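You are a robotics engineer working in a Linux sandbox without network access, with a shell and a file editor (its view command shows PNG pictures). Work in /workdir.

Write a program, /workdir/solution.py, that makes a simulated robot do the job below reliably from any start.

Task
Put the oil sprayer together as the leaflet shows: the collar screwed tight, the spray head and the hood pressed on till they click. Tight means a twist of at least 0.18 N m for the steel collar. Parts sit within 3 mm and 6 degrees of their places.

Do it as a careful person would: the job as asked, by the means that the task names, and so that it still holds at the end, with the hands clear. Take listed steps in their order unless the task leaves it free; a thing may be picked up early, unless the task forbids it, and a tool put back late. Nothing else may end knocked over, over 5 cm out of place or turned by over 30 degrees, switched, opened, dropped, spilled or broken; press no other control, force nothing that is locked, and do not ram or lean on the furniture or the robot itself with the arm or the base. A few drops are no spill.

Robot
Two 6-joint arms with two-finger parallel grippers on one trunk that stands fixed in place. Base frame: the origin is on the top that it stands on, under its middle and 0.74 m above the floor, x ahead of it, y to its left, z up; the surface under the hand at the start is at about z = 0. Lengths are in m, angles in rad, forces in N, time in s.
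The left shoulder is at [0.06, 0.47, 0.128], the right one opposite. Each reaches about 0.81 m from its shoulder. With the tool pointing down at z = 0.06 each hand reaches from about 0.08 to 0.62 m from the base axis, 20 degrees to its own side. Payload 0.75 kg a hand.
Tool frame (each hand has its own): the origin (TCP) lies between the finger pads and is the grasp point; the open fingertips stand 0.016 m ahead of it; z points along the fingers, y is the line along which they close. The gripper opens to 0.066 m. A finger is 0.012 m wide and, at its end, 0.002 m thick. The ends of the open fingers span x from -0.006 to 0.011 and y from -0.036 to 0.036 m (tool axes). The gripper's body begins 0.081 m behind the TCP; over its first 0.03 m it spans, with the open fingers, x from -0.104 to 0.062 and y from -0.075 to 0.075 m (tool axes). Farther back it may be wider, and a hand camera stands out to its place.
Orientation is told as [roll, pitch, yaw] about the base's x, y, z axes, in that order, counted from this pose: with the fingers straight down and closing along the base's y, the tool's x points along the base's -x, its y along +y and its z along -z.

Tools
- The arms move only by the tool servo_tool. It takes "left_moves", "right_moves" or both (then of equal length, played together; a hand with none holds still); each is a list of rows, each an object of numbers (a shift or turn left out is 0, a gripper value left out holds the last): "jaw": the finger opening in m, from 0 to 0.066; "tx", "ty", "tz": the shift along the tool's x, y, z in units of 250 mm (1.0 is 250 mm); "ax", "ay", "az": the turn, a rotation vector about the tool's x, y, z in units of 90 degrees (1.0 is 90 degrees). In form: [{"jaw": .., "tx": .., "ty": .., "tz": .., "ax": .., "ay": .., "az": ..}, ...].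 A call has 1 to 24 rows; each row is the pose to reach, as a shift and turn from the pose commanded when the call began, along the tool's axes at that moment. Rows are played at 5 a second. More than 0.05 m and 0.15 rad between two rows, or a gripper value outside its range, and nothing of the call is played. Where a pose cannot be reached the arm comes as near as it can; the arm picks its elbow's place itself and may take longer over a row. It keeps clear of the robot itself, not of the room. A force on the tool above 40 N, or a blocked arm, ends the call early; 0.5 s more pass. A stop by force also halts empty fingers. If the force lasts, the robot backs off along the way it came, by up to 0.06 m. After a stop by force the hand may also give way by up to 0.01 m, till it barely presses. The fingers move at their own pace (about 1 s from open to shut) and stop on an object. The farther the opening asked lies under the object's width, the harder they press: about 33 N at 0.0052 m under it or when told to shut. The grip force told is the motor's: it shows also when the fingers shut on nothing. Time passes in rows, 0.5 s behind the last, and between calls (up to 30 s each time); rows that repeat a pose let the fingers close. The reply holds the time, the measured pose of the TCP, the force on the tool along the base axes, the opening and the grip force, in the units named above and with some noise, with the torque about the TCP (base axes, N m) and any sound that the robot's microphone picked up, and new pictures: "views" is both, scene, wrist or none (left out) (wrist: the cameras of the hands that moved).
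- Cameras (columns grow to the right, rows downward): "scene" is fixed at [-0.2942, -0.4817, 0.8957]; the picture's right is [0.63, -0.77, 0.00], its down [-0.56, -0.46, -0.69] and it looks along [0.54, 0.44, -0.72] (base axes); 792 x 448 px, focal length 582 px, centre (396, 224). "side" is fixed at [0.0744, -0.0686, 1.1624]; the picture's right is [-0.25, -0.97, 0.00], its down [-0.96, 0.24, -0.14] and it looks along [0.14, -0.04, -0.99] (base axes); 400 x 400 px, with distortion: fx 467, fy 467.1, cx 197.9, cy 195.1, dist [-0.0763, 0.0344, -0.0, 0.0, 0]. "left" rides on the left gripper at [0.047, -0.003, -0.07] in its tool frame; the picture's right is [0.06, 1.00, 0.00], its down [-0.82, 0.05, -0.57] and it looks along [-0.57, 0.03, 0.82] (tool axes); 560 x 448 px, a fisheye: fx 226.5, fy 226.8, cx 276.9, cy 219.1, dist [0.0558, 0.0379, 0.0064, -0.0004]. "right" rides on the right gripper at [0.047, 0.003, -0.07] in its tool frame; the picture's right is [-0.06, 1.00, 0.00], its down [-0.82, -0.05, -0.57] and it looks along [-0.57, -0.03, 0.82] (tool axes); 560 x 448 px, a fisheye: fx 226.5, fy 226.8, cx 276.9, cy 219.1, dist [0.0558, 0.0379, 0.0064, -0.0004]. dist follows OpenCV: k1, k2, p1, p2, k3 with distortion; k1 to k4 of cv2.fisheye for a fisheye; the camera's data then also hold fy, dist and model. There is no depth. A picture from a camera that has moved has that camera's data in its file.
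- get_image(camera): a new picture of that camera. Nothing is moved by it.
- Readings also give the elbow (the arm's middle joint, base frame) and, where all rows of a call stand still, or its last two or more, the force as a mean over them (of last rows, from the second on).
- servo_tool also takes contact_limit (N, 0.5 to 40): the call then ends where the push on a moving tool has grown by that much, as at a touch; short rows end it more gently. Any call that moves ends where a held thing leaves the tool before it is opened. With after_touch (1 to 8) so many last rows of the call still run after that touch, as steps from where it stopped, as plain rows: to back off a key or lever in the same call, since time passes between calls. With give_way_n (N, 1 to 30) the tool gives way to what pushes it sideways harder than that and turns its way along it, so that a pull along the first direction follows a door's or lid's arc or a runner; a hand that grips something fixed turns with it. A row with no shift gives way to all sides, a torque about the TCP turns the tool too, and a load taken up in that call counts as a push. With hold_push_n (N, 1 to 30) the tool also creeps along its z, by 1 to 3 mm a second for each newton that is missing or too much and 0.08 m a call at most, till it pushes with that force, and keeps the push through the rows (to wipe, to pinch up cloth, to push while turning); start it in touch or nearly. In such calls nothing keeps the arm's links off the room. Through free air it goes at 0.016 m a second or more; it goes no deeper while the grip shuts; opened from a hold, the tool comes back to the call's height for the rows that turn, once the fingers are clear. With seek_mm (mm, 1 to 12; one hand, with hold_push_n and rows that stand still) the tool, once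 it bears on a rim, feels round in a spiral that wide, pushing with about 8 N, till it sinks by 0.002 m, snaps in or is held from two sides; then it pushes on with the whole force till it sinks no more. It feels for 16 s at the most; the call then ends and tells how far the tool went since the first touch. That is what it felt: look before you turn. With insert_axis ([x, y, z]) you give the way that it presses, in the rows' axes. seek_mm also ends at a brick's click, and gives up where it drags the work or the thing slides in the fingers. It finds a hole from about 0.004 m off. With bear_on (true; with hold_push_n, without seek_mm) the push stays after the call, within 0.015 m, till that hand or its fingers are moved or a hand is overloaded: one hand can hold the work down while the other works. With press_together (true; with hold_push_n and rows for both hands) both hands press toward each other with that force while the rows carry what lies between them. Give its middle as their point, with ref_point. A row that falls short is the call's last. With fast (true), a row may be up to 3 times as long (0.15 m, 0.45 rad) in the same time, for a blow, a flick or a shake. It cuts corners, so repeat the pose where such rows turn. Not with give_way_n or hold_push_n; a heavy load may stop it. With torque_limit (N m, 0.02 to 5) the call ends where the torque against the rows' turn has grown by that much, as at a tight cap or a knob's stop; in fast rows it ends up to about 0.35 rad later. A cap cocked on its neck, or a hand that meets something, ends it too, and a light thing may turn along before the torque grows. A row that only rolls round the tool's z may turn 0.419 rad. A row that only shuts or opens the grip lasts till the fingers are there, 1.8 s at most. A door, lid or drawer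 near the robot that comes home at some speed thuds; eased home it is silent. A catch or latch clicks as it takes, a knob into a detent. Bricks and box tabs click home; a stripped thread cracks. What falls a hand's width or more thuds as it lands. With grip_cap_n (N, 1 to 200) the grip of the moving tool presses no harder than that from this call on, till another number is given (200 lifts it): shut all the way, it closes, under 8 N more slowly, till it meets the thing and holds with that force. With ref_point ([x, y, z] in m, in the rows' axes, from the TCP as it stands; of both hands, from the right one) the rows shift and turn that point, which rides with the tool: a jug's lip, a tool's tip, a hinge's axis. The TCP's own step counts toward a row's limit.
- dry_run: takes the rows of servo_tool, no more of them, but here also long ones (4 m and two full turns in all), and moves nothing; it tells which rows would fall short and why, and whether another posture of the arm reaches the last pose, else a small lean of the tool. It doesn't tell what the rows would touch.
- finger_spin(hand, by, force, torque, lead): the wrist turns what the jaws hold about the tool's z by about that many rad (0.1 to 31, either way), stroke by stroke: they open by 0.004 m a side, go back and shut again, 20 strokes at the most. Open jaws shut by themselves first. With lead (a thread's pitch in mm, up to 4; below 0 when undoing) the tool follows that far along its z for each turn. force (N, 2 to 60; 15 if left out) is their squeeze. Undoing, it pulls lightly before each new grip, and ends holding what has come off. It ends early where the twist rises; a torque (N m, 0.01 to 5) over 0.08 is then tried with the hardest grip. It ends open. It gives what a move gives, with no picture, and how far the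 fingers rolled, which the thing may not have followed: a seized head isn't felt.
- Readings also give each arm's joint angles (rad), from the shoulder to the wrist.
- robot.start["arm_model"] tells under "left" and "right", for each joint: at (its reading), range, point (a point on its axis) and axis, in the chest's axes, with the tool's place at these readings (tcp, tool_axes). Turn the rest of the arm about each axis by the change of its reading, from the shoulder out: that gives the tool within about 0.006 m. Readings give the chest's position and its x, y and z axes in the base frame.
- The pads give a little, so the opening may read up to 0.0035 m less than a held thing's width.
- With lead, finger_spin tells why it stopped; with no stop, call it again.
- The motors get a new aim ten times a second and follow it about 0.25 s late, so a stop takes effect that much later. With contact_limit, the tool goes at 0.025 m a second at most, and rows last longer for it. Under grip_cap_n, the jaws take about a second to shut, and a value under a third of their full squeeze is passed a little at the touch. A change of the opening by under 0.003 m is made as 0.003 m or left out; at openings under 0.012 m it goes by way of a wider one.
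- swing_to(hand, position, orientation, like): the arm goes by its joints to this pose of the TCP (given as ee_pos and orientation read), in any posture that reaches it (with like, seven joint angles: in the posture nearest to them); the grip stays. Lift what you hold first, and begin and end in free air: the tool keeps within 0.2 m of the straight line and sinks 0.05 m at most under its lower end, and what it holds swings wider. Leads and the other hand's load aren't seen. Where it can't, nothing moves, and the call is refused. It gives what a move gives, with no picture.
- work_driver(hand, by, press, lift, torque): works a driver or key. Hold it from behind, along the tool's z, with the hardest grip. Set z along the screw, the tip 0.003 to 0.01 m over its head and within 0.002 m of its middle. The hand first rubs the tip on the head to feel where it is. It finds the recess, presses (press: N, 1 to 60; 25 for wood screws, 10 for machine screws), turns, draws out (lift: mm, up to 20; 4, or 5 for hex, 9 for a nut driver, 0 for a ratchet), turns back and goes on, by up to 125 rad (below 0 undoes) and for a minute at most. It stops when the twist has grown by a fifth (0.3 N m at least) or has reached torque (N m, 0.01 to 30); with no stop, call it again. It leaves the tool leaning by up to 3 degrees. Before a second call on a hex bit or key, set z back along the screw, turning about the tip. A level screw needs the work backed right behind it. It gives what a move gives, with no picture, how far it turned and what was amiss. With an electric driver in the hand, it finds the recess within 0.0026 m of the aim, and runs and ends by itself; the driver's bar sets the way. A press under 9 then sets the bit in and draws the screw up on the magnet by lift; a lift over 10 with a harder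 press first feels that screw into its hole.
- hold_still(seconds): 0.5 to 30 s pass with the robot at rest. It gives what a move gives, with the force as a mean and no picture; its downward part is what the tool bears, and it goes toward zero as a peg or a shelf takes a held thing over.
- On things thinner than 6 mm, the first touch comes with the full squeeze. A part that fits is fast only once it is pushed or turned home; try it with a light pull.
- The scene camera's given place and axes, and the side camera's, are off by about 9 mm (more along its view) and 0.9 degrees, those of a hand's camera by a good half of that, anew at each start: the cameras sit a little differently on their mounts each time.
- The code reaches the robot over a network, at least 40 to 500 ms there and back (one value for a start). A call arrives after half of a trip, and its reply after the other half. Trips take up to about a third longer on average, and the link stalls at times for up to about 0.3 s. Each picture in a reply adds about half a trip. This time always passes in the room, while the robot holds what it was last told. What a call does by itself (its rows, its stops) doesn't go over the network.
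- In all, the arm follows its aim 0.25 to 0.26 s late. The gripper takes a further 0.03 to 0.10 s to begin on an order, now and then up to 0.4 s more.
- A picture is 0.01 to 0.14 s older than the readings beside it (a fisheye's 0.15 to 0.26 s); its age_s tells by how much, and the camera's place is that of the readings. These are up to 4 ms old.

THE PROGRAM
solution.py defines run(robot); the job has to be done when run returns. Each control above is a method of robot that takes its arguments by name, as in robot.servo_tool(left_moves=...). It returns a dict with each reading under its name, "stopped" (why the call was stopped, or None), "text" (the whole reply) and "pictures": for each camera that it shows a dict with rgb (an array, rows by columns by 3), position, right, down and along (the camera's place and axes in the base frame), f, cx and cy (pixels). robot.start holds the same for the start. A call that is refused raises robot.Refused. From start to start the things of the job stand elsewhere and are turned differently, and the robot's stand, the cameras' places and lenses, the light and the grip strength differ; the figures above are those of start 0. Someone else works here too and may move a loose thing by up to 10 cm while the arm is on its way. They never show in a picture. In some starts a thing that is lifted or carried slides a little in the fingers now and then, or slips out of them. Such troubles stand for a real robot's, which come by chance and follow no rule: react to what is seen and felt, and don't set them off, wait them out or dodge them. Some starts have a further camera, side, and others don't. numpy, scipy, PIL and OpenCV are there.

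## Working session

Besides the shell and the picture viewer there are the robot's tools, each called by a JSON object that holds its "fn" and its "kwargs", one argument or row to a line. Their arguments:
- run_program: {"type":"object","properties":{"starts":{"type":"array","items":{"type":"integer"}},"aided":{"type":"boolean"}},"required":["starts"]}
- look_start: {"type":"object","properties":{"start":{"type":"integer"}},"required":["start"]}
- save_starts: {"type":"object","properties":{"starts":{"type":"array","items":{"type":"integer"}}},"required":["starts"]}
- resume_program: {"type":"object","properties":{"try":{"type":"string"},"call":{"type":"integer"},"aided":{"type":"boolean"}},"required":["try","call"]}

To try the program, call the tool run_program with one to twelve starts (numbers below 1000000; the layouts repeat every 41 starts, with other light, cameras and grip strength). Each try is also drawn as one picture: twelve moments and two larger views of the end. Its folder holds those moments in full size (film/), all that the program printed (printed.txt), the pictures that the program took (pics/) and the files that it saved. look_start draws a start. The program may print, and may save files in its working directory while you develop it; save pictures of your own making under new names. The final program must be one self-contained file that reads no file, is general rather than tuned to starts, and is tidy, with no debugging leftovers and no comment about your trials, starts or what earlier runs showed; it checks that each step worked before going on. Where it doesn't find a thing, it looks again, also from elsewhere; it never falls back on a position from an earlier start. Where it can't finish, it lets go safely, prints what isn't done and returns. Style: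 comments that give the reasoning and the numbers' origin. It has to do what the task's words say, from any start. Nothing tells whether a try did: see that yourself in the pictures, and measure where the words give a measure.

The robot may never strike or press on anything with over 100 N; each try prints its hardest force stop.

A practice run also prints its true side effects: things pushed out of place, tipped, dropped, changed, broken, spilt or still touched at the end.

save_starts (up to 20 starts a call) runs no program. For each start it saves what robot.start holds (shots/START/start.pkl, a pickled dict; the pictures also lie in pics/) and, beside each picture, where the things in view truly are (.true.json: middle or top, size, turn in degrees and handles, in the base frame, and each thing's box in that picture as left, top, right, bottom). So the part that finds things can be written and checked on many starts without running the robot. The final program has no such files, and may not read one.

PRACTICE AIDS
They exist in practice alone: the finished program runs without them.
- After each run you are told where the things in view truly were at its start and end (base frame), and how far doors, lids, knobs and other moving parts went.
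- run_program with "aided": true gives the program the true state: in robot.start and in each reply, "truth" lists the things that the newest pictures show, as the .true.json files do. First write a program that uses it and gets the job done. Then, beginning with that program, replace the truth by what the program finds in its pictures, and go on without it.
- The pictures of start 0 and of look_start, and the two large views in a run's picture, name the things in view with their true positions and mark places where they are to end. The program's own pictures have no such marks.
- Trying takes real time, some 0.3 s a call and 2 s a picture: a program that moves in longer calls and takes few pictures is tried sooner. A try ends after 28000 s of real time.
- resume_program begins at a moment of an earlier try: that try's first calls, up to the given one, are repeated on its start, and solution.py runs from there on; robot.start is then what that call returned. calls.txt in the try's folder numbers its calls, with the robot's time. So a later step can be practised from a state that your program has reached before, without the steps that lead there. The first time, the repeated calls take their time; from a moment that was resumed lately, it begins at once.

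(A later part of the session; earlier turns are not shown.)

View /workdir/v.png

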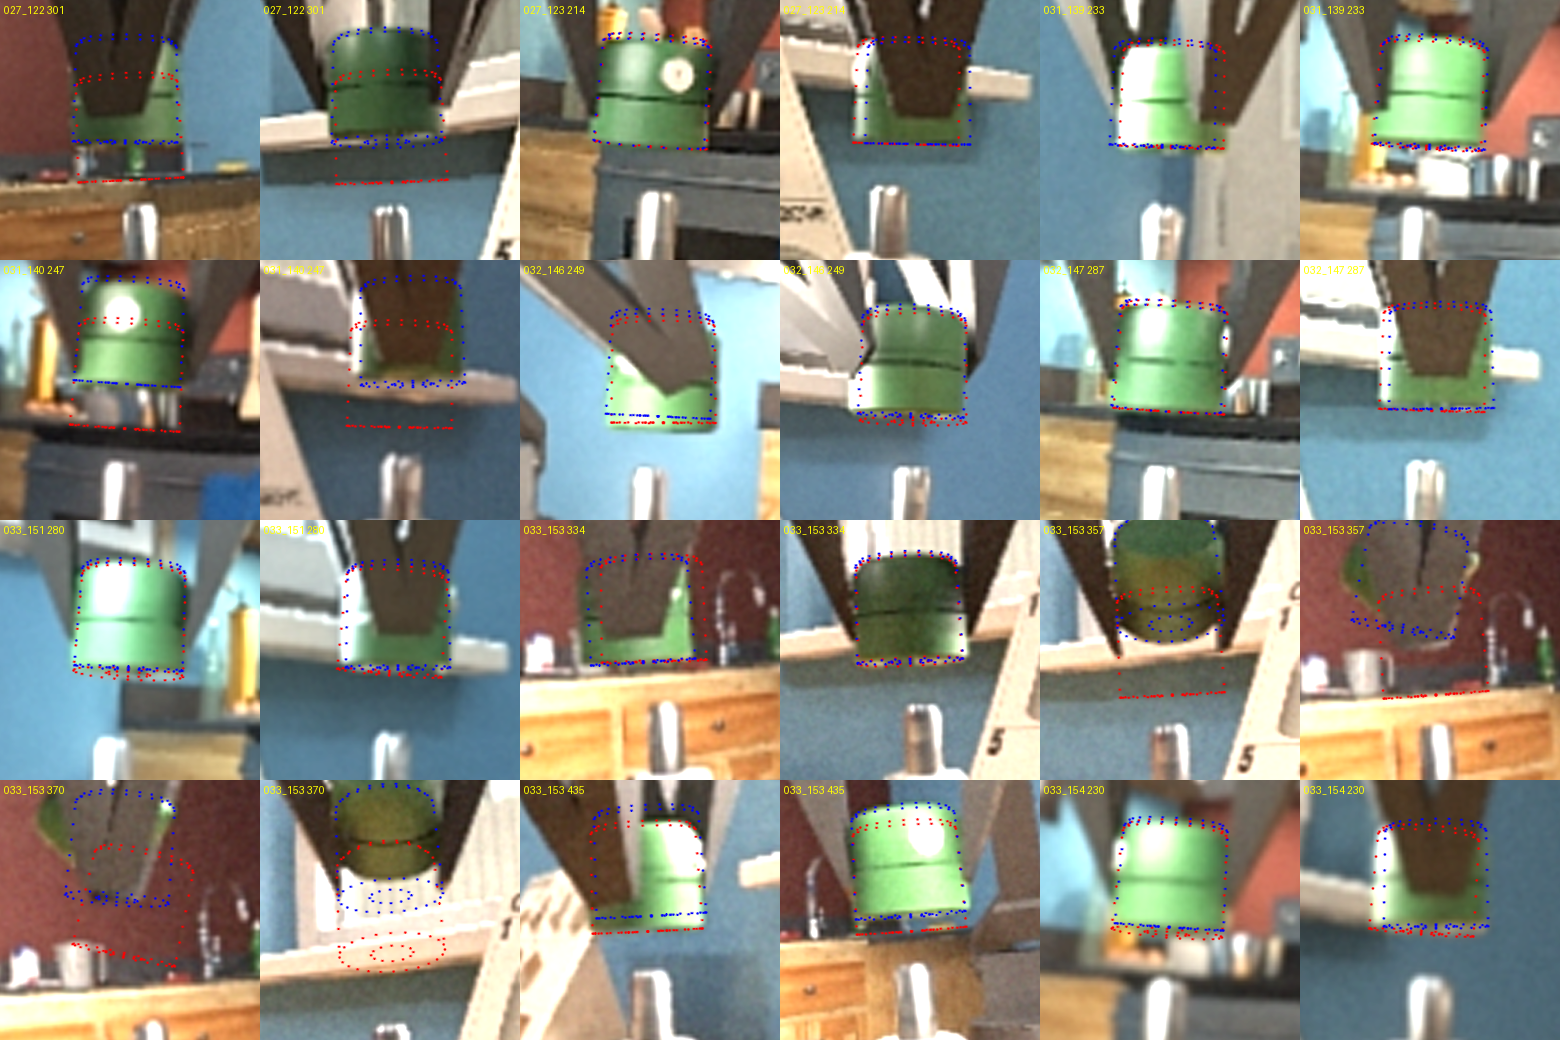

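```bash
cd /workdir && ls && wc -l src/* && diff -r dev/src_033 src
```

```text
build.py
dev
lay.py
mont.py
pics
runs
shots
solution.py
src
start0
v.png
v2.png
v3.png
w.png
   75 src/00_head.py
  259 src/10_arm.py
  144 src/20_view.py
  225 src/30_shapes.py
   98 src/35_fit.py
   79 src/40_search.py
  149 src/50_bench.py
  297 src/60_plan.py
  284 src/70_hands.py
  271 src/80_job.py
 1881 total
diff -r dev/src_033/35_fit.py src/35_fit.py
3a4
> GW=[0.5,1,0.02]
40,42c41,47
<     # All parts are bluer than wood, which tells their silhouettes from their shadows' edges.
<     before_wood = unit(points - view.centre)[:, 2] < -0.4
<     found += 0.5 * (inside * before_wood)[:, None] * peaks(step[..., 2] - step[..., 0], 0.015)
---
>     # Colour tells a silhouette from other edges. The head is greener than all that is round
>     # it, and the other parts are bluer than wood, unless the sun bleaches that.
>     if thing.shape is HEAD:
>         found = GW[0] * found + GW[1] * inside[:, None] * peaks(step @ [-0.5, 1, -0.5], GW[2])
>     else:
>         before_wood = unit(points - view.centre)[:, 2] < -0.4
>         found += 0.5 * (inside * before_wood)[:, None] * peaks(step[..., 2] - step[..., 0], 0.015)
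diff -r dev/src_033/70_hands.py src/70_hands.py
10a11,22
> def fit_side(bottle, view, others):
>     """Fits the bottle in a view from the side. To a leaning hand it shows 1.5 mm high, give or
>     take as much; with more freedom the fit would take a thread for the rim. The search over
>     distance and the camera's roll as well can miss, so it also starts from one without them."""
>     ahead = unit((bottle.origin - view.centre) * [1, 1, 0])
>     spread = freedom([0.0025 * cross(ahead, UP), 0.0013 * UP, 0.0025 * ahead], [0.012 * ahead])
>     top, guess = bottle.at(bottle.shape.length), bottle.moved(0.0015 * UP)
>     rough = fit(guess, [view], spread[:2], top, others)
>     return max(fit(guess, [view], spread, top, others), fit(rough, [view], spread * [[0.5], [0.5], [1], [1]], top, others),
>                key=lambda seen: seen.quality)
> 
> 
127,128c139
<         so it is set by where the bottle shows. To a leaning hand it shows 1.5 mm high, give or
<         take as much; with more freedom the fit would take a thread for the rim."""
---
>         so it is set by where the bottle's top shows."""
130,131c141
<         across = cross(unit((bottle.origin - view.centre) * [1, 1, 0]), UP)
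<         seen = fit(bottle.moved(0.0015 * UP), [view], freedom([0.0025 * across, 0.0012 * UP]), bottle.at(BOTTLE.length), others)
---
>         seen = fit_side(bottle, view, others)
133,134c143,144
<         view.centre = view.centre + bottle.origin - seen.origin
<         return view, across, seen.quality
---
>         view.centre = view.centre + bottle.at(bottle.shape.length) - seen.at(bottle.shape.length)
>         return view, unit(cross(bottle.origin - view.centre, UP)), seen.quality
```

```bash
cd /workdir && cat src/00_head* src/10_arm* src/20_view* src/30_shapes*
```

```text
"""Puts the oil sprayer together: filter tube, pump, collar, spray head, hood."""
from collections import namedtuple
from contextlib import suppress
from functools import cache, cached_property
from itertools import product

import cv2
import numpy as np
from scipy.spatial.distance import cdist
from scipy.spatial.transform import Rotation

UP = np.array([0.0, 0.0, 1.0])


class Trouble(Exception):
    """A step did not work out."""


class FellShort(Trouble):
    """An arm could not take a pose from the posture that it was in."""


class OtherEnd(Trouble):
    """From close up, a cap shows its opening at the end that was taken for its top."""


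# ---------------------------------------------------------------- small maths

def unit(v):
    return v / (np.linalg.norm(v, axis=-1, keepdims=True) + 1e-12)


def norm(v):
    return np.linalg.norm(v, axis=-1)


def turn(vector):
    """Rotation matrix of a rotation vector."""
    return cv2.Rodrigues(np.asarray(vector, float))[0]


def turn_of(matrix):
    return Rotation.from_matrix(matrix).as_rotvec()


def rx(a):
    c, s = np.cos(a), np.sin(a)
    return np.array([[1, 0, 0], [0, c, -s], [0, s, c]])


def ry(a):
    c, s = np.cos(a), np.sin(a)
    return np.array([[c, 0, s], [0, 1, 0], [-s, 0, c]])


def rz(a):
    c, s = np.cos(a), np.sin(a)
    return np.array([[c, -s, 0], [s, c, 0], [0, 0, 1]])


def cross(a, b):
    return np.stack([a[..., 1] * b[..., 2] - a[..., 2] * b[..., 1],
                     a[..., 2] * b[..., 0] - a[..., 0] * b[..., 2],
                     a[..., 0] * b[..., 1] - a[..., 1] * b[..., 0]], -1)


def dot(a, b):
    return (a * b).sum(-1)


def attitude(yaw=0.0, lean=0.0):
    """Tool axes. Without lean the fingers point down, and at yaw 0 the camera looks ahead.
    The lean is about the jaws' line; above 0 it raises the camera's side."""
    return rz(yaw) @ np.diag([-1.0, 1.0, -1.0]) @ ry(lean)


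# ---------------------------------------------------------------- the arms

# Link lengths as robot.start["arm_model"] gives them: the elbow's set-off, upper arm,
# forearm, wrist to TCP. The three wrist axes meet in a point.
SET_OFF, UPPER_ARM, FOREARM, HAND = 0.0596, 0.3, 0.3, 0.1995
REAL_JOINTS = [0, 1, 3, 4, 5, 6]      # the readings' third joint is a dummy
OPEN = 0.066
# How far each joint yields to a torque (rad per N m). Shoulder and elbow are measured, by
# pushing down with 22 N; the wrist's motors are half as strong.
YIELD = np.array([0.003, 0.003, 0.003, 0.006, 0.006, 0.006])


def row(shift=(0, 0, 0), swing=(0, 0, 0), jaw=None):
    """A servo_tool row from a shift (m) and a turn (rad) in the tool's axes."""
    numbers = dict(zip(("tx", "ty", "tz", "ax", "ay", "az"), np.r_[np.divide(shift, 0.25), np.divide(swing, np.pi / 2)].tolist()))
    return numbers if jaw is None else dict(numbers, jaw=float(jaw))


class Arm:
    """One arm: what its motors read, where it truly is, and how to get it somewhere."""

    def __init__(self, rig, name):
        self.rig, self.name = rig, name
        self.side = 1 if name == "left" else -1
        model = rig.reply["arm_model"][name]
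        self.shoulder = np.add(model["point"][1], rig.reply["chest position"]).round(3)
        # The left arm's roll joints count the other way round.
        self.sign = np.array([-1, 1, 1, -1, 1, -1]) if name == "left" else np.ones(6)
        self.limit = np.abs(np.array(model["range"])[REAL_JOINTS]) * [-1, 1]
        self.limit[2, 0] *= -1
        # Found by calibrate(): six joint offsets, the camera's shift and turn on its
        # mount, and the give of shoulder, elbow and wrist per N m.
        self.errors = np.zeros(15)
        self.mount = None
        self.bias = np.zeros(3)       # what the other hand's camera adds to that, over the bottle
        self.q = np.array(rig.reply[name + "_joint angles"])[REAL_JOINTS] * self.sign
        self.read()
        self.way = np.zeros(6)        # which way each joint last turned
        self.opening = OPEN
        self.load = None              # the part in the fingers, in the tool's frame
        self.way_out = None           # while it is down among things: the pose it came from

    # -- kinematics

    def chain(self, q):
        """Shoulder, elbow and wrist, the joint axes, and the TCP's place and axes."""
        r0 = rz(q[0])
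        r1 = r0 @ ry(q[1])
        r2 = r1 @ ry(q[2] - np.pi / 2)
        r3 = r2 @ rx(q[3])
        r4 = r3 @ ry(q[4])
        elbow = self.shoulder + r1 @ [SET_OFF, 0, UPPER_ARM]
        wrist = elbow + FOREARM * r2[:, 0]
        axes = np.array([UP, r0[:, 1], r0[:, 1], r2[:, 0], r3[:, 1], r4[:, 0]])
        return elbow, wrist, axes, wrist + HAND * r4[:, 0], r4 @ rx(q[5]) @ ry(np.pi / 2)

    def inverse(self, place, axes):
        """Joint angles of a pose, with the wrist bent either way; none beyond reach."""
        w = place - HAND * axes[:, 2] - self.shoulder
        out, far, bone = np.hypot(w[0], w[1]), norm(w), np.hypot(SET_OFF, UPPER_ARM)
        cosine = (far ** 2 + bone ** 2 - FOREARM ** 2) / (2 * far * bone)
        if cosine > 1:
            return []
        rise = np.arctan2(w[2], out) + np.arccos(cosine)
        q0, q1 = np.arctan2(w[1], w[0]), np.arctan2(UPPER_ARM, SET_OFF) - rise
        dip = -np.arctan2(w[2] - bone * np.sin(rise), out - bone * np.cos(rise))
        m = (rz(q0) @ ry(dip)).T @ axes @ ry(-np.pi / 2)
        return [np.array([q0, q1, dip - q1 + np.pi / 2, np.arctan2(s * m[1, 0], -s * m[2, 0]),
                          s * np.arccos(np.clip(m[0, 0], -1, 1)), np.arctan2(s * m[0, 1], s * m[0, 2])])
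                for s in (1, -1)]

    def weight_torque(self, q):
        """The arm's weight on its joints (N m), from rough link masses."""
        elbow, wrist, axes, place, _ = self.chain(q)
        origins = np.array([self.shoulder, self.shoulder, elbow, wrist, wrist, wrist])
        torque = np.zeros(6)
        for n, mass, centre in ((2, 0.8, (self.shoulder + elbow) / 2), (3, 0.75, (elbow + wrist) / 2),
                                (6, 0.9, 0.58 * wrist + 0.42 * place)):
            torque[:n] += dot(cross(centre - origins[:n], -9.81 * mass * UP), axes[:n])
        return torque

    def slip(self, torque, errors=None):
        """True joint angles less the read ones."""
        e = self.errors if errors is None else errors
        return e[:6] + np.array([0, e[12], e[13], 0, e[14], 0]) * torque

    def pose(self, q=None, slip=None):
        """The TCP's true place and axes at these readings."""
        q = self.q if q is None else q
        place, axes = self.chain(q + (self.slip(self.weight_torque(q)) if slip is None else slip))[3:]
        return self.rig.level @ place + self.rig.lift + self.bias, self.rig.level @ axes

    def solve(self, place, axes, like, margin=0.04):
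        """The readings at which the TCP truly has this pose, with the wrist nearest to
        `like`; None if there are none."""
        back = self.rig.level.T
        both = self.inverse(back @ (place - self.rig.lift - self.bias), back @ axes)
        if not both:
            return None
        q = min(both, key=lambda q: np.abs(q - like)[3:5].sum())
        q = q - self.slip(self.weight_torque(q))
        inside = (q > self.limit[:, 0] + margin) & (q < self.limit[:, 1] - margin)
        return q if inside.all() else None

    # -- readings

    def read(self):
        reply, name = self.rig.reply, self.name
        axes = Rotation.from_euler("xyz", reply[name + "_orientation"]).as_matrix() @ attitude()
        self.as_read = np.array(reply[name + "_ee_pos"]), axes
        self.q = self.exact(*self.as_read, np.array(reply[name + "_joint angles"])[REAL_JOINTS] * self.sign)
        self.gap = reply[name + "_finger_gap"]
        self.force = np.array(reply[name + "_force"]) #dev
        self.twist = reply[name + "_wrist_torque"][2]

    def jacobian(self, q, point=np.zeros(3)):
        """How each joint shifts a point that rides with the tool, and turns the tool."""
        elbow, wrist, joint_axes, place, axes = self.chain(q)
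        origins = np.array([self.shoulder, self.shoulder, elbow, wrist, wrist, wrist])
        return np.vstack([cross(joint_axes, place + axes @ point - origins).T, joint_axes.T])

    def exact(self, place, axes, q):
        """Sharpens joint readings (2 mrad steps) by the TCP's pose (0.1 mm steps)."""
        now, now_axes = self.chain(q)[3:]
        rows = np.vstack([self.jacobian(q) * np.repeat([1, 0.2], 3)[:, None], 0.05 * np.eye(6)])
        miss = np.r_[place - now, 0.2 * turn_of(axes @ now_axes.T), np.zeros(6)]
        return q + np.linalg.lstsq(rows, miss, rcond=None)[0]

    # -- moving

    def play(self, q):
        """How far each joint rests behind its command, from friction (rad). Measured by
        turning the joints to and fro; the shoulder's grows with its load."""
        return np.array([0.0015, 0.007 + 0.0017 * self.weight_torque(q)[1], 0.0065, 0.0012, 0.0028, 0.001])

    def follow(self, path):
        """Takes the joints through the readings in `path`. Each command leads its joint by
        the joint's play, so that a joint that turns round does not stand idle. At the end
        the lead is taken back, or the arm would creep on by 0.3 mm a second."""
        for first in range(0, len(path), 22):
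            at, way, aims = self.q, np.zeros(6), []
            for q in path[first:first + 22]:
                moves = np.abs(q - at) > 0.0008
                # A joint's lead changes sides over two rows; in one, the row could get too long.
                way, at = np.clip(way + moves * np.sign(q - at), -1, 1), np.where(moves, q, at)
                aims.append(at + way * self.play(at))
            self.way = np.where(way != 0, way, self.way)
            start, start_axes = self.chain(self.q)[3:]
            poses = [self.chain(aim)[3:] for aim in aims + [aims[-1], at]]
            self.servo([row(start_axes.T @ (place - start), turn_of(start_axes.T @ axes)) for place, axes in poses])

    def servo(self, rows, **options):
        """Plays rows. Any stop is trouble, but for one on a torque limit that was asked for."""
        reply = self.rig.call("servo_tool", **{self.name + "_moves": rows}, **options)
        stop = reply["stopped"] or ""
        if "left the tool" in stop:
            self.load = None
        if stop and not ("torque_limit" in options and "torque" in stop):
            raise Trouble(f"the {self.name} arm was {stop.split(';')[0]}")
        if "out of reach" in reply["text"]:
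            raise FellShort(f"the {self.name} arm fell short")
        return reply

    def line_path(self, place, axes, step=0.025):
        """Readings along a straight line to a true pose."""
        here, here_axes = self.pose()
        swing = turn_of(axes @ here_axes.T)
        count = int(max(norm(place - here) / step, norm(swing) / 0.1)) + 1
        path = [self.q]
        for share in np.arange(1, count + 1) / count:
            q = self.solve(here + share * (place - here), turn(share * swing) @ here_axes, path[-1])
            if q is None or np.abs(q - path[-1]).max() > 0.35:
                raise Trouble(f"the {self.name} arm cannot follow the line")
            path.append(q)
        return path[1:]

    def joint_path(self, goal, start=None):
        """Readings along a straight line in joint angles, within a row's limits."""
        start = self.q if start is None else start
        poses = [self.chain(start + share * (goal - start))[3:] for share in np.linspace(0, 1, 9)]
        pace = max(max(norm(b[0] - a[0]) / 0.025, norm(turn_of(a[1].T @ b[1])) / 0.11)
                   for a, b in zip(poses, poses[1:]))
        count = int(8 * pace) + 1
        return [start + (goal - start) * k / count for k in range(1, count + 1)]

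    def line(self, place, axes, step):
        """Goes straight to a true pose, by `step` a row."""
        self.follow(self.line_path(place, axes, step))

    def settle(self, place, axes, point=np.zeros(3), across=0.0009, height=0.0015):
        """Corrects until a point that rides with the tool is where this pose puts it, to
        within `across` and `height`, and the tool's axes are right to a degree. A joint that
        turns round lands off by up to a third of its play, so each correction uses the set
        of joints that promises the least error."""
        weights = 1 / np.array([across, across, height, 0.02, 0.02, 0.02])
        for _ in range(5):
            now, now_axes = self.pose()
            miss = weights * np.r_[place + axes @ point - now - now_axes @ point, turn_of(axes @ now_axes.T)]
            if norm(miss) < 1:
                return
            rows, options = weights[:, None] * self.jacobian(self.q, point), []
            for used in product((0, 1), repeat=6):
                step = np.linalg.lstsq(np.vstack([rows * used, 10 * np.eye(6)]), np.r_[miss, np.zeros(6)], rcond=None)[0]
                scatter = norm(rows.T) * used * (0.0005 + 0.2 * self.play(self.q) * (step * self.way < 0))
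                options.append((np.hypot(norm(rows @ step - miss), norm(scatter)), step))
            self.follow(self.joint_path(self.q + min(options[1:], key=lambda option: option[0])[1]))
        say('settle failed',miss/weights*1000) #dev

    def press(self, place, axes, force):
        """Goes to a pose and bears down there. The arm yields a mm per newton,
        so each joint is led by what it will yield; that keeps the tool from tilting. The
        push is taken back in the same call."""
        goal = self.line_path(place, axes)[-1]
        lead = YIELD * (self.jacobian(self.q)[:3].T @ (-force * UP))
        path = [self.q + share * (goal + lead - self.q) for share in np.linspace(0.1, 1, 10)]
        self.follow(path + [goal + share * lead for share in (1, 1, 1, 1, 1, 0.75, 0.5, 0.25, 0)])

    def open(self, gap=None):
        """Opens the jaws; as far as the last time, if no gap is given."""
        self.opening = gap or self.opening
        self.servo([row(jaw=self.opening)] * 4, grip_cap_n=200)

    def shut(self, force=200):
        self.servo([row(jaw=0.0)] * 4, grip_cap_n=force)

    def holds(self, width):
        """The pads give, so the opening reads up to 3.5 mm less than the width held."""
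        return -0.005 < self.gap - width < 0.002

    def look(self):
        """A picture from this hand, with the readings of that moment."""
        return View(self, self.servo([row()], views="wrist")["pictures"][self.name])


class Rig:
    """The robot, with its last reply."""

    def __init__(self, robot):
        self.robot, self.reply = robot, robot.start
        self.clicked = False      # whether a click was heard since this was last cleared
        # The calibrated arms agree with each other, but the table may lie a few mm and
        # mrad off in their frame. This turn and shift put it at z = 0.
        self.level, self.lift = np.eye(3), np.zeros(3)
        self.arms = [Arm(self, "left"), Arm(self, "right")]

    def call(self, tool, **arguments):
        try:
            self.reply = getattr(self.robot, tool)(**arguments)
< truncated lines 325-416 >
...FT_create(1500, contrastThreshold=0.01, enable_precise_upscale=True)
    found = []
    for view in views:
        grey = cv2.cvtColor(view.rgb, cv2.COLOR_RGB2GRAY)
        points, codes = sift.detectAndCompute(grey, (cv2.blur(grey, (9, 9)) > 60).astype(np.uint8))
        pixels = np.array([p.pt for p in points])
        found.append((pixels, view.rays(pixels), np.sqrt(codes / codes.sum(1, keepdims=True)),
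                      np.array([p.size for p in points])))
    pairs = []
    for i, (pixels, rays, codes, sizes) in enumerate(found):
        for j, (pixels_j, rays_j, codes_j, sizes_j) in enumerate(found[:i]):
            if norm(views[i].tcp - views[j].tcp) + norm(views[i].centre - views[j].centre) < 0.04:
                continue
            alike = codes @ codes_j.T
            each, best = np.arange(len(codes)), alike.argmax(1)
            top, mutual = alike[each, best], alike.argmax(0)[best] == each
            alike[each, best] = 0
            # Lowe's ratio test; what stays put in the picture is a finger.
            good = mutual & (1 - top < 0.5 * (1 - alike.max(1))) & (norm(pixels - pixels_j[best]) > 12)
            weight = 1 / np.sqrt(1 + (sizes ** 2 + sizes_j[best] ** 2) / 64)
            pairs.append((np.full(good.sum(), i), np.full(good.sum(), j), rays[good], rays_j[best[good]], weight[good]))
    return [np.concatenate(column) for column in zip(*pairs)]


def calibrate(arms, views):
    """Finds both arms' errors: those with which matched rays meet. Returns the matched points."""
    for arm in arms:
        shifts, turns = zip(*[view.given_mount for view in views if view.arm is arm])
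        arm.mount = np.mean(shifts, 0), Rotation.from_matrix(turns).mean().as_matrix()
    for view in views:
        view.locate()
    first, second, rays_1, rays_2, weight = matches(views)

    def lines(x):
        for view in views:
            view.locate(x.reshape(2, -1)[arms.index(view.arm)] * ERROR_SPREAD)
        centres, axes = np.array([v.centre for v in views]), np.array([v.axes for v in views])
        return (centres[first], np.einsum("nij,nj->ni", axes[first], rays_1),
                centres[second], np.einsum("nij,nj->ni", axes[second], rays_2))

    def misses(x):
        """By how many pixels each pair of rays fails to meet."""
        c1, r1, c2, r2 = lines(x)
        n1, n2 = cross(c1 - c2, r1), cross(c1 - c2, r2)
        return views[0].focal[0] * weight * dot(n1, r2) / np.sqrt(dot(n1, n1) + dot(n2, n2) + 1e-6)

    x = np.zeros(2 * len(ERROR_SPREAD))
    for scale in (24, 16, 8, 4, 2, 1, 1):      # pixels: 6 degrees are 24
        miss = misses(x)
        slope = np.array([(misses(x + 1e-3 * e) - miss) / 1e-3 for e in np.eye(len(x))])
        step = np.zeros(len(x))
        for _ in range(8):
            trust = 1 / (1 + ((miss + step @ slope) / scale) ** 2) ** 2 / scale ** 2
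            step = -np.linalg.solve((slope * trust) @ slope.T + np.eye(len(x)), (slope * trust) @ miss + x)
        x = x + step
    for arm, errors in zip(arms, x.reshape(2, -1)):
        arm.errors = errors * ERROR_SPREAD
    good = np.abs(misses(x)) < 1.5
    c1, r1, c2, r2 = (part[good] for part in lines(x))
    across = cross(r1, r2)
    depth = dot(cross(c2 - c1, r2), across) / dot(across, across)
    return (c1 + depth[:, None] * r1)[(depth > 0.05) & (norm(across) > 0.15)]


# ---------------------------------------------------------------- the things' shapes

BOARD_TOP = 0.012


class Lathe:
    """A turned part. Its own z runs up its axis from the middle of its foot."""

    def __init__(self, name, profile, rings=(), slope=0.0, glass=False, bends=()):
        """profile: its outside as (height, radius) in mm, from the foot up; rings: further
        circles that show, such as a bore's rim; slope: of its axis when it lies (rad);
        bends: those of a glass's profile that show, and then only on its silhouette."""
        self.part, self.name, self.slope, self.glass = self, name, slope, glass
        self.profile = np.array(profile) / 1000
        self.rings = np.array(list(bends if glass else profile) + list(rings)) / 1000
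        self.bends = self.rings[:len(bends), 0]
        self.walls = np.array([np.r_[a, b] for a, b in zip(self.profile, self.profile[1:]) if b[0] > a[0]])
        self.length, self.radius = self.profile.max(0)

    def distance(self, points):
        """From points to the part's outside; below 0 within it."""
        low, r_low, high, r_high = self.walls.T[:, :, None]
        height = np.clip(points[:, 2], low, high)
        out = norm(points[:, :2]) - r_low - (r_high - r_low) * (height - low) / (high - low)
        return np.where(height == points[:, 2], out, np.hypot(np.maximum(out, 0), points[:, 2] - height)).min(0)

    def meets(self, eye, points, reach=1.0):
        """Which rays from the eye through the points enter the part, within `reach` of their length."""
        low, r_low, high, r_high = self.walls.T[:, :, None]
        way = points - eye
        ends = (np.array([low + 0.0002, high - 0.0002]) - eye[2]) / (way[:, 2] + 1e-9)
        first, last = np.maximum(ends.min(0), 0), np.minimum(ends.max(0), reach)
        nearest = np.clip(-(way[:, :2] @ eye[:2]) / (dot(way[:, :2], way[:, :2]) + 1e-12), first, last)
        at = eye + nearest[..., None] * way
        radius = r_low + (r_high - r_low) * (at[..., 2] - low) / (high - low)
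        return ((first < last) & (norm(at[..., :2]) < radius - 0.0003)).any(0)

    def outline(self, eye, step):
        """The edges seen from the eye: points, the edges' directions, and on which side of
        each the part lies (1 or -1; 0 for an edge within the silhouette)."""
        points, along = [], []
        bearing = np.arctan2(eye[1], eye[0])
        for height, radius in self.rings:
            angle = bearing + np.linspace(0, 2 * np.pi, 2 * int(np.pi * radius / step) + 4, endpoint=False)
            points.append(np.c_[radius * np.cos(angle), radius * np.sin(angle), np.full(len(angle), height)])
            along.append(np.c_[-np.sin(angle), np.cos(angle), 0 * angle])
        for low, r_low, high, r_high in self.walls:
            cosine = (r_low + (eye[2] - low) * (r_high - r_low) / (high - low)) / (norm(eye[:2]) + 1e-9)
            for angle in bearing + np.arccos(cosine) * np.array([1, -1]) if abs(cosine) < 1 else ():
                a, b = (np.array([r * np.cos(angle), r * np.sin(angle), h]) for h, r in ((low, r_low), (high, r_high)))
                count = int(norm(cross(b - a, unit(a - eye))) / step)
                points.append(a + (np.arange(count)[:, None] + 0.5) / max(count, 1) * (b - a))
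                along.append(np.tile(unit(b - a), (count, 1)))
        points, along = np.concatenate(points), np.concatenate(along)
        aside = 0.001 * unit(cross(along, points - eye))
        inside = 1.0 * self.meets(eye, points + aside, 9) - self.meets(eye, points - aside, 9)
        hidden = np.isin(points[:, 2], self.bends) & (inside == 0) if self.glass else self.meets(eye, points)
        return points[~hidden], along[~hidden], inside[~hidden]


class Stack:
    """The bottle with the parts that are on it, each with the height of its foot."""

    def __init__(self, seats):
        self.part, self.name, self.seats = BOTTLE, BOTTLE.name, {BOTTLE: 0.0, **seats}
        self.length = max(seat + part.length for part, seat in self.seats.items())

    def distance(self, points):
        return np.min([part.distance(points - seat * UP) for part, seat in self.seats.items()], 0)

    def meets(self, eye, points, reach=1.0, but=None):
        return np.any([part.meets(eye - seat * UP, points - seat * UP, reach) & (part is not but) & (not part.glass)
                       for part, seat in self.seats.items()], 0)

    def outline(self, eye, step):
        edges = []
        for part, seat in self.seats.items():
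            points, along, inside = part.outline(eye - seat * UP, step)
            seen = ~self.meets(eye, points + seat * UP, but=part)
            edges.append((points[seen] + seat * UP, along[seen], inside[seen]))
        return [np.concatenate(column) for column in zip(*edges)]


class Fingers:
    """A hand's two fingers, in its tool frame, as the other hand's camera sees them."""

    length = 0.0

    def __init__(self, gap):
        self.gap = gap

    def meets(self, eye, points, margin=0.0008):
        at = points + np.arange(0, 0.09, 0.0007)[:, None, None] * unit(eye - points)
        z, x0, x1, y0, y1 = np.array([(z, x0, x1, *ys) for z, x0, x1, ys in FINGER[::-1]]).T
        x0, x1, y0, y1 = (np.interp(at[..., 2], z, edge) for edge in (x0, x1, y0, y1))
        out = np.abs(at[..., 1]) - self.gap / 2
        return (np.min([z[-1] - at[..., 2], at[..., 0] - x0, x1 - at[..., 0], out - y0, y1 - out], 0) > -margin).any(0)

    def outline(self, eye, step):
        """The tips, and the four edges that run straight from each for 51 mm."""
        points, along = [], []
        for side in (1, -1):
            tip, _, root = (FINGER_CORNERS[:3] + [0, self.gap / 2, 0]) * [1, side, 1]
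            for a, b in (*zip(tip, root), tip[[1, 3]]):
                points.append(np.linspace(a, b, int(norm(b - a) / step) + 2)[1:-1])
                along.append(np.tile(unit(b - a), (len(points[-1]), 1)))
        points, along = np.concatenate(points), np.concatenate(along)
        seen = ~self.meets(eye, points, -0.0004)
        return points[seen], along[seen], np.zeros(seen.sum())


class Slab:
    """The flat top of the board or the block, with its holes. Its own y is its long way."""

    def __init__(self, name, width, depth, height, corner=0.0, holes=(), pale=0):
        """corner: radius of its corners; pale: 1 if it is paler than what lies round it."""
        self.name, self.half, self.length = name, np.array([width, depth]) / 2, height
        self.corner, self.holes, self.pale = corner, holes, pale

    def distance(self, points):
        out = np.c_[np.abs(points[:, :2]) - self.half, points[:, 2] - self.length]
        return norm(np.maximum(out, 0)) + np.minimum(out.max(1), 0)

    def meets(self, eye, points):
        corner = np.r_[self.half, self.length]
        ends = (np.array([-corner, corner])[:, None] - eye) / (points - eye + 1e-9)
        return np.maximum(ends.min(0).max(1), 0) < np.minimum(ends.max(0).min(1), 1)

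    def outline(self, eye, step):
        points, along = [], []
        for k in range(4):
            out, long = self.half[::(-1) ** k]
            run = np.linspace(-1, 1, int(long / step)) * (long - self.corner)
            points.append(np.c_[0 * run + out, run, 0 * run + self.length] @ rz(k * np.pi / 2).T)
            along.append(np.tile(rz(k * np.pi / 2)[:, 1], (len(run), 1)))
        for y, radius in self.holes:
            angle = np.linspace(0, 2 * np.pi, int(6 * radius / step) + 4, endpoint=False)
            points.append(np.c_[radius * np.cos(angle), y + radius * np.sin(angle), 0 * angle + self.length])
            along.append(np.c_[-np.sin(angle), np.cos(angle), 0 * angle])
        points = np.concatenate(points)
        return points, np.concatenate(along), np.full(len(points), self.pale)


# Measured in side views of each part held before a hand camera.
BOTTLE = Lathe("bottle", [(0, 26), (83, 26), (96, 17), (112, 17)],
               [(112, 16.5), (112, 14), (101, 17.5), (3, 23.3)], glass=True, bends=[(0, 26), (83, 26)])
NECK = Lathe("bottle's top", [(60, 26), (83, 26), (96, 17), (112, 17)], [(112, 16.5), (112, 14), (101, 17.5)], glass=True)
FILTER = Lathe("filter tube", [(0, 12.8), (92, 12.8), (92, 16.5), (94, 16.5)], [(93.5, 9.6)], slope=0.042)
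PUMP = Lathe("pump", [(0, 2.8), (50, 2.8), (50, 3.5), (56, 8.4), (87, 8.4), (87, 16.3), (89.5, 16.3), (89.5, 8),
                      (105, 8), (105, 3.7), (117, 3.7)], slope=0.157)
COLLAR = Lathe("collar", [(0, 22), (20.5, 21.5), (20.5, 14.5), (29, 14.2)], [(29, 10.2), (0, 18.5)])
HEAD = Lathe("spray head", [(0, 10), (18.5, 9.8), (19.5, 8.9)], [(0, 4)])
HOOD = Lathe("hood", [(0, 19), (38.5, 19), (40.5, 17.5)], [(0, 15.2)])
PARTS = [BOTTLE, FILTER, PUMP, COLLAR, HEAD, HOOD]
INNER, CAPS = (FILTER, PUMP), (HEAD, HOOD)
# Heights of a part's foot over the bottle's foot, from side views: where it meets an edge
# that it has to pass, where it comes to rest by its weight, and where it is home.
EDGES = {FILTER: [0.112], PUMP: [0.114, 0.064], COLLAR: [0.144, 0.1165], HEAD: [0.144], HOOD: [0.155, 0.1275]}
ENTRY = {part: edges[0] for part, edges in EDGES.items()}
REST = {FILTER: 0.02, PUMP: 0.027, COLLAR: 0.1045, HEAD: 0.143, HOOD: 0.124}
HOME = {FILTER: 0.02, PUMP: 0.027, COLLAR: 0.0985, HEAD: 0.1355, HOOD: 0.1195}
BOARD = Slab("board", 0.28, 0.56, BOARD_TOP, corner=0.02, pale=1)
BLOCK = Slab("drying block", 0.06, 0.15, 0.04, holes=[(-0.04, 0.013), (0.04, 0.0035)])


class Placed:
    """A shape somewhere: its origin and its axes, in the base frame or in a tool's."""

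    def __init__(self, shape, origin, axes, quality=0.0):
        self.shape, self.origin, self.axes, self.quality = shape, np.array(origin, float), axes, quality
        self.axis = axes[:, 2]

    def at(self, height):
        return self.origin + height * self.axis

    @property
    def middle(self):
        return self.at(self.shape.length / 2)

    def moved(self, shift):
        return Placed(self.shape, self.origin + shift, self.axes, self.quality)

    def swung(self, swing, pivot):
        return Placed(self.shape, pivot + turn(swing) @ (self.origin - pivot), turn(swing) @ self.axes, self.quality)

    def flipped(self):
        return Placed(self.shape, self.at(self.shape.length), self.axes @ ry(np.pi), self.quality)

    def distance(self, points):
        return self.shape.distance(self.local(points))

    def local(self, points):
        return (points - self.origin) @ self.axes

    def carried(self, place, axes):
        """From a tool's frame to the base frame, the tool being at this pose."""
        return Placed(self.shape, place + axes @ self.origin, axes @ self.axes, self.quality)

    def gripped(self, place, axes):
        """From the base frame to that of a tool at this pose."""
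        return self.carried(-axes.T @ place, axes.T)


STANDING, LYING, INVERTED = "standing", "lying", "upside down"


def way_of(thing):
    return LYING if abs(thing.axis[2]) < 0.5 else STANDING if thing.axis[2] > 0 else INVERTED


def yaw_of(thing):
    return np.arctan2(thing.axis[1], thing.axis[0]) if way_of(thing) == LYING else 0.0


def resting(shape, way, spot, yaw=0.0):
    """A shape at rest with its middle over a spot (x, y, height of what it rests on)."""
    tilt, lift = 0.0 if way == STANDING else np.pi, shape.length / 2
    if way == LYING:
        tilt = np.pi / 2 - shape.part.slope
        height, radius = shape.part.profile.T
        lift = (radius * np.sin(tilt) + (shape.length / 2 - height) * np.cos(tilt)).max()
    axes = rz(yaw) @ ry(tilt)
    return Placed(shape, spot + lift * UP - shape.length / 2 * axes[:, 2], axes)
```

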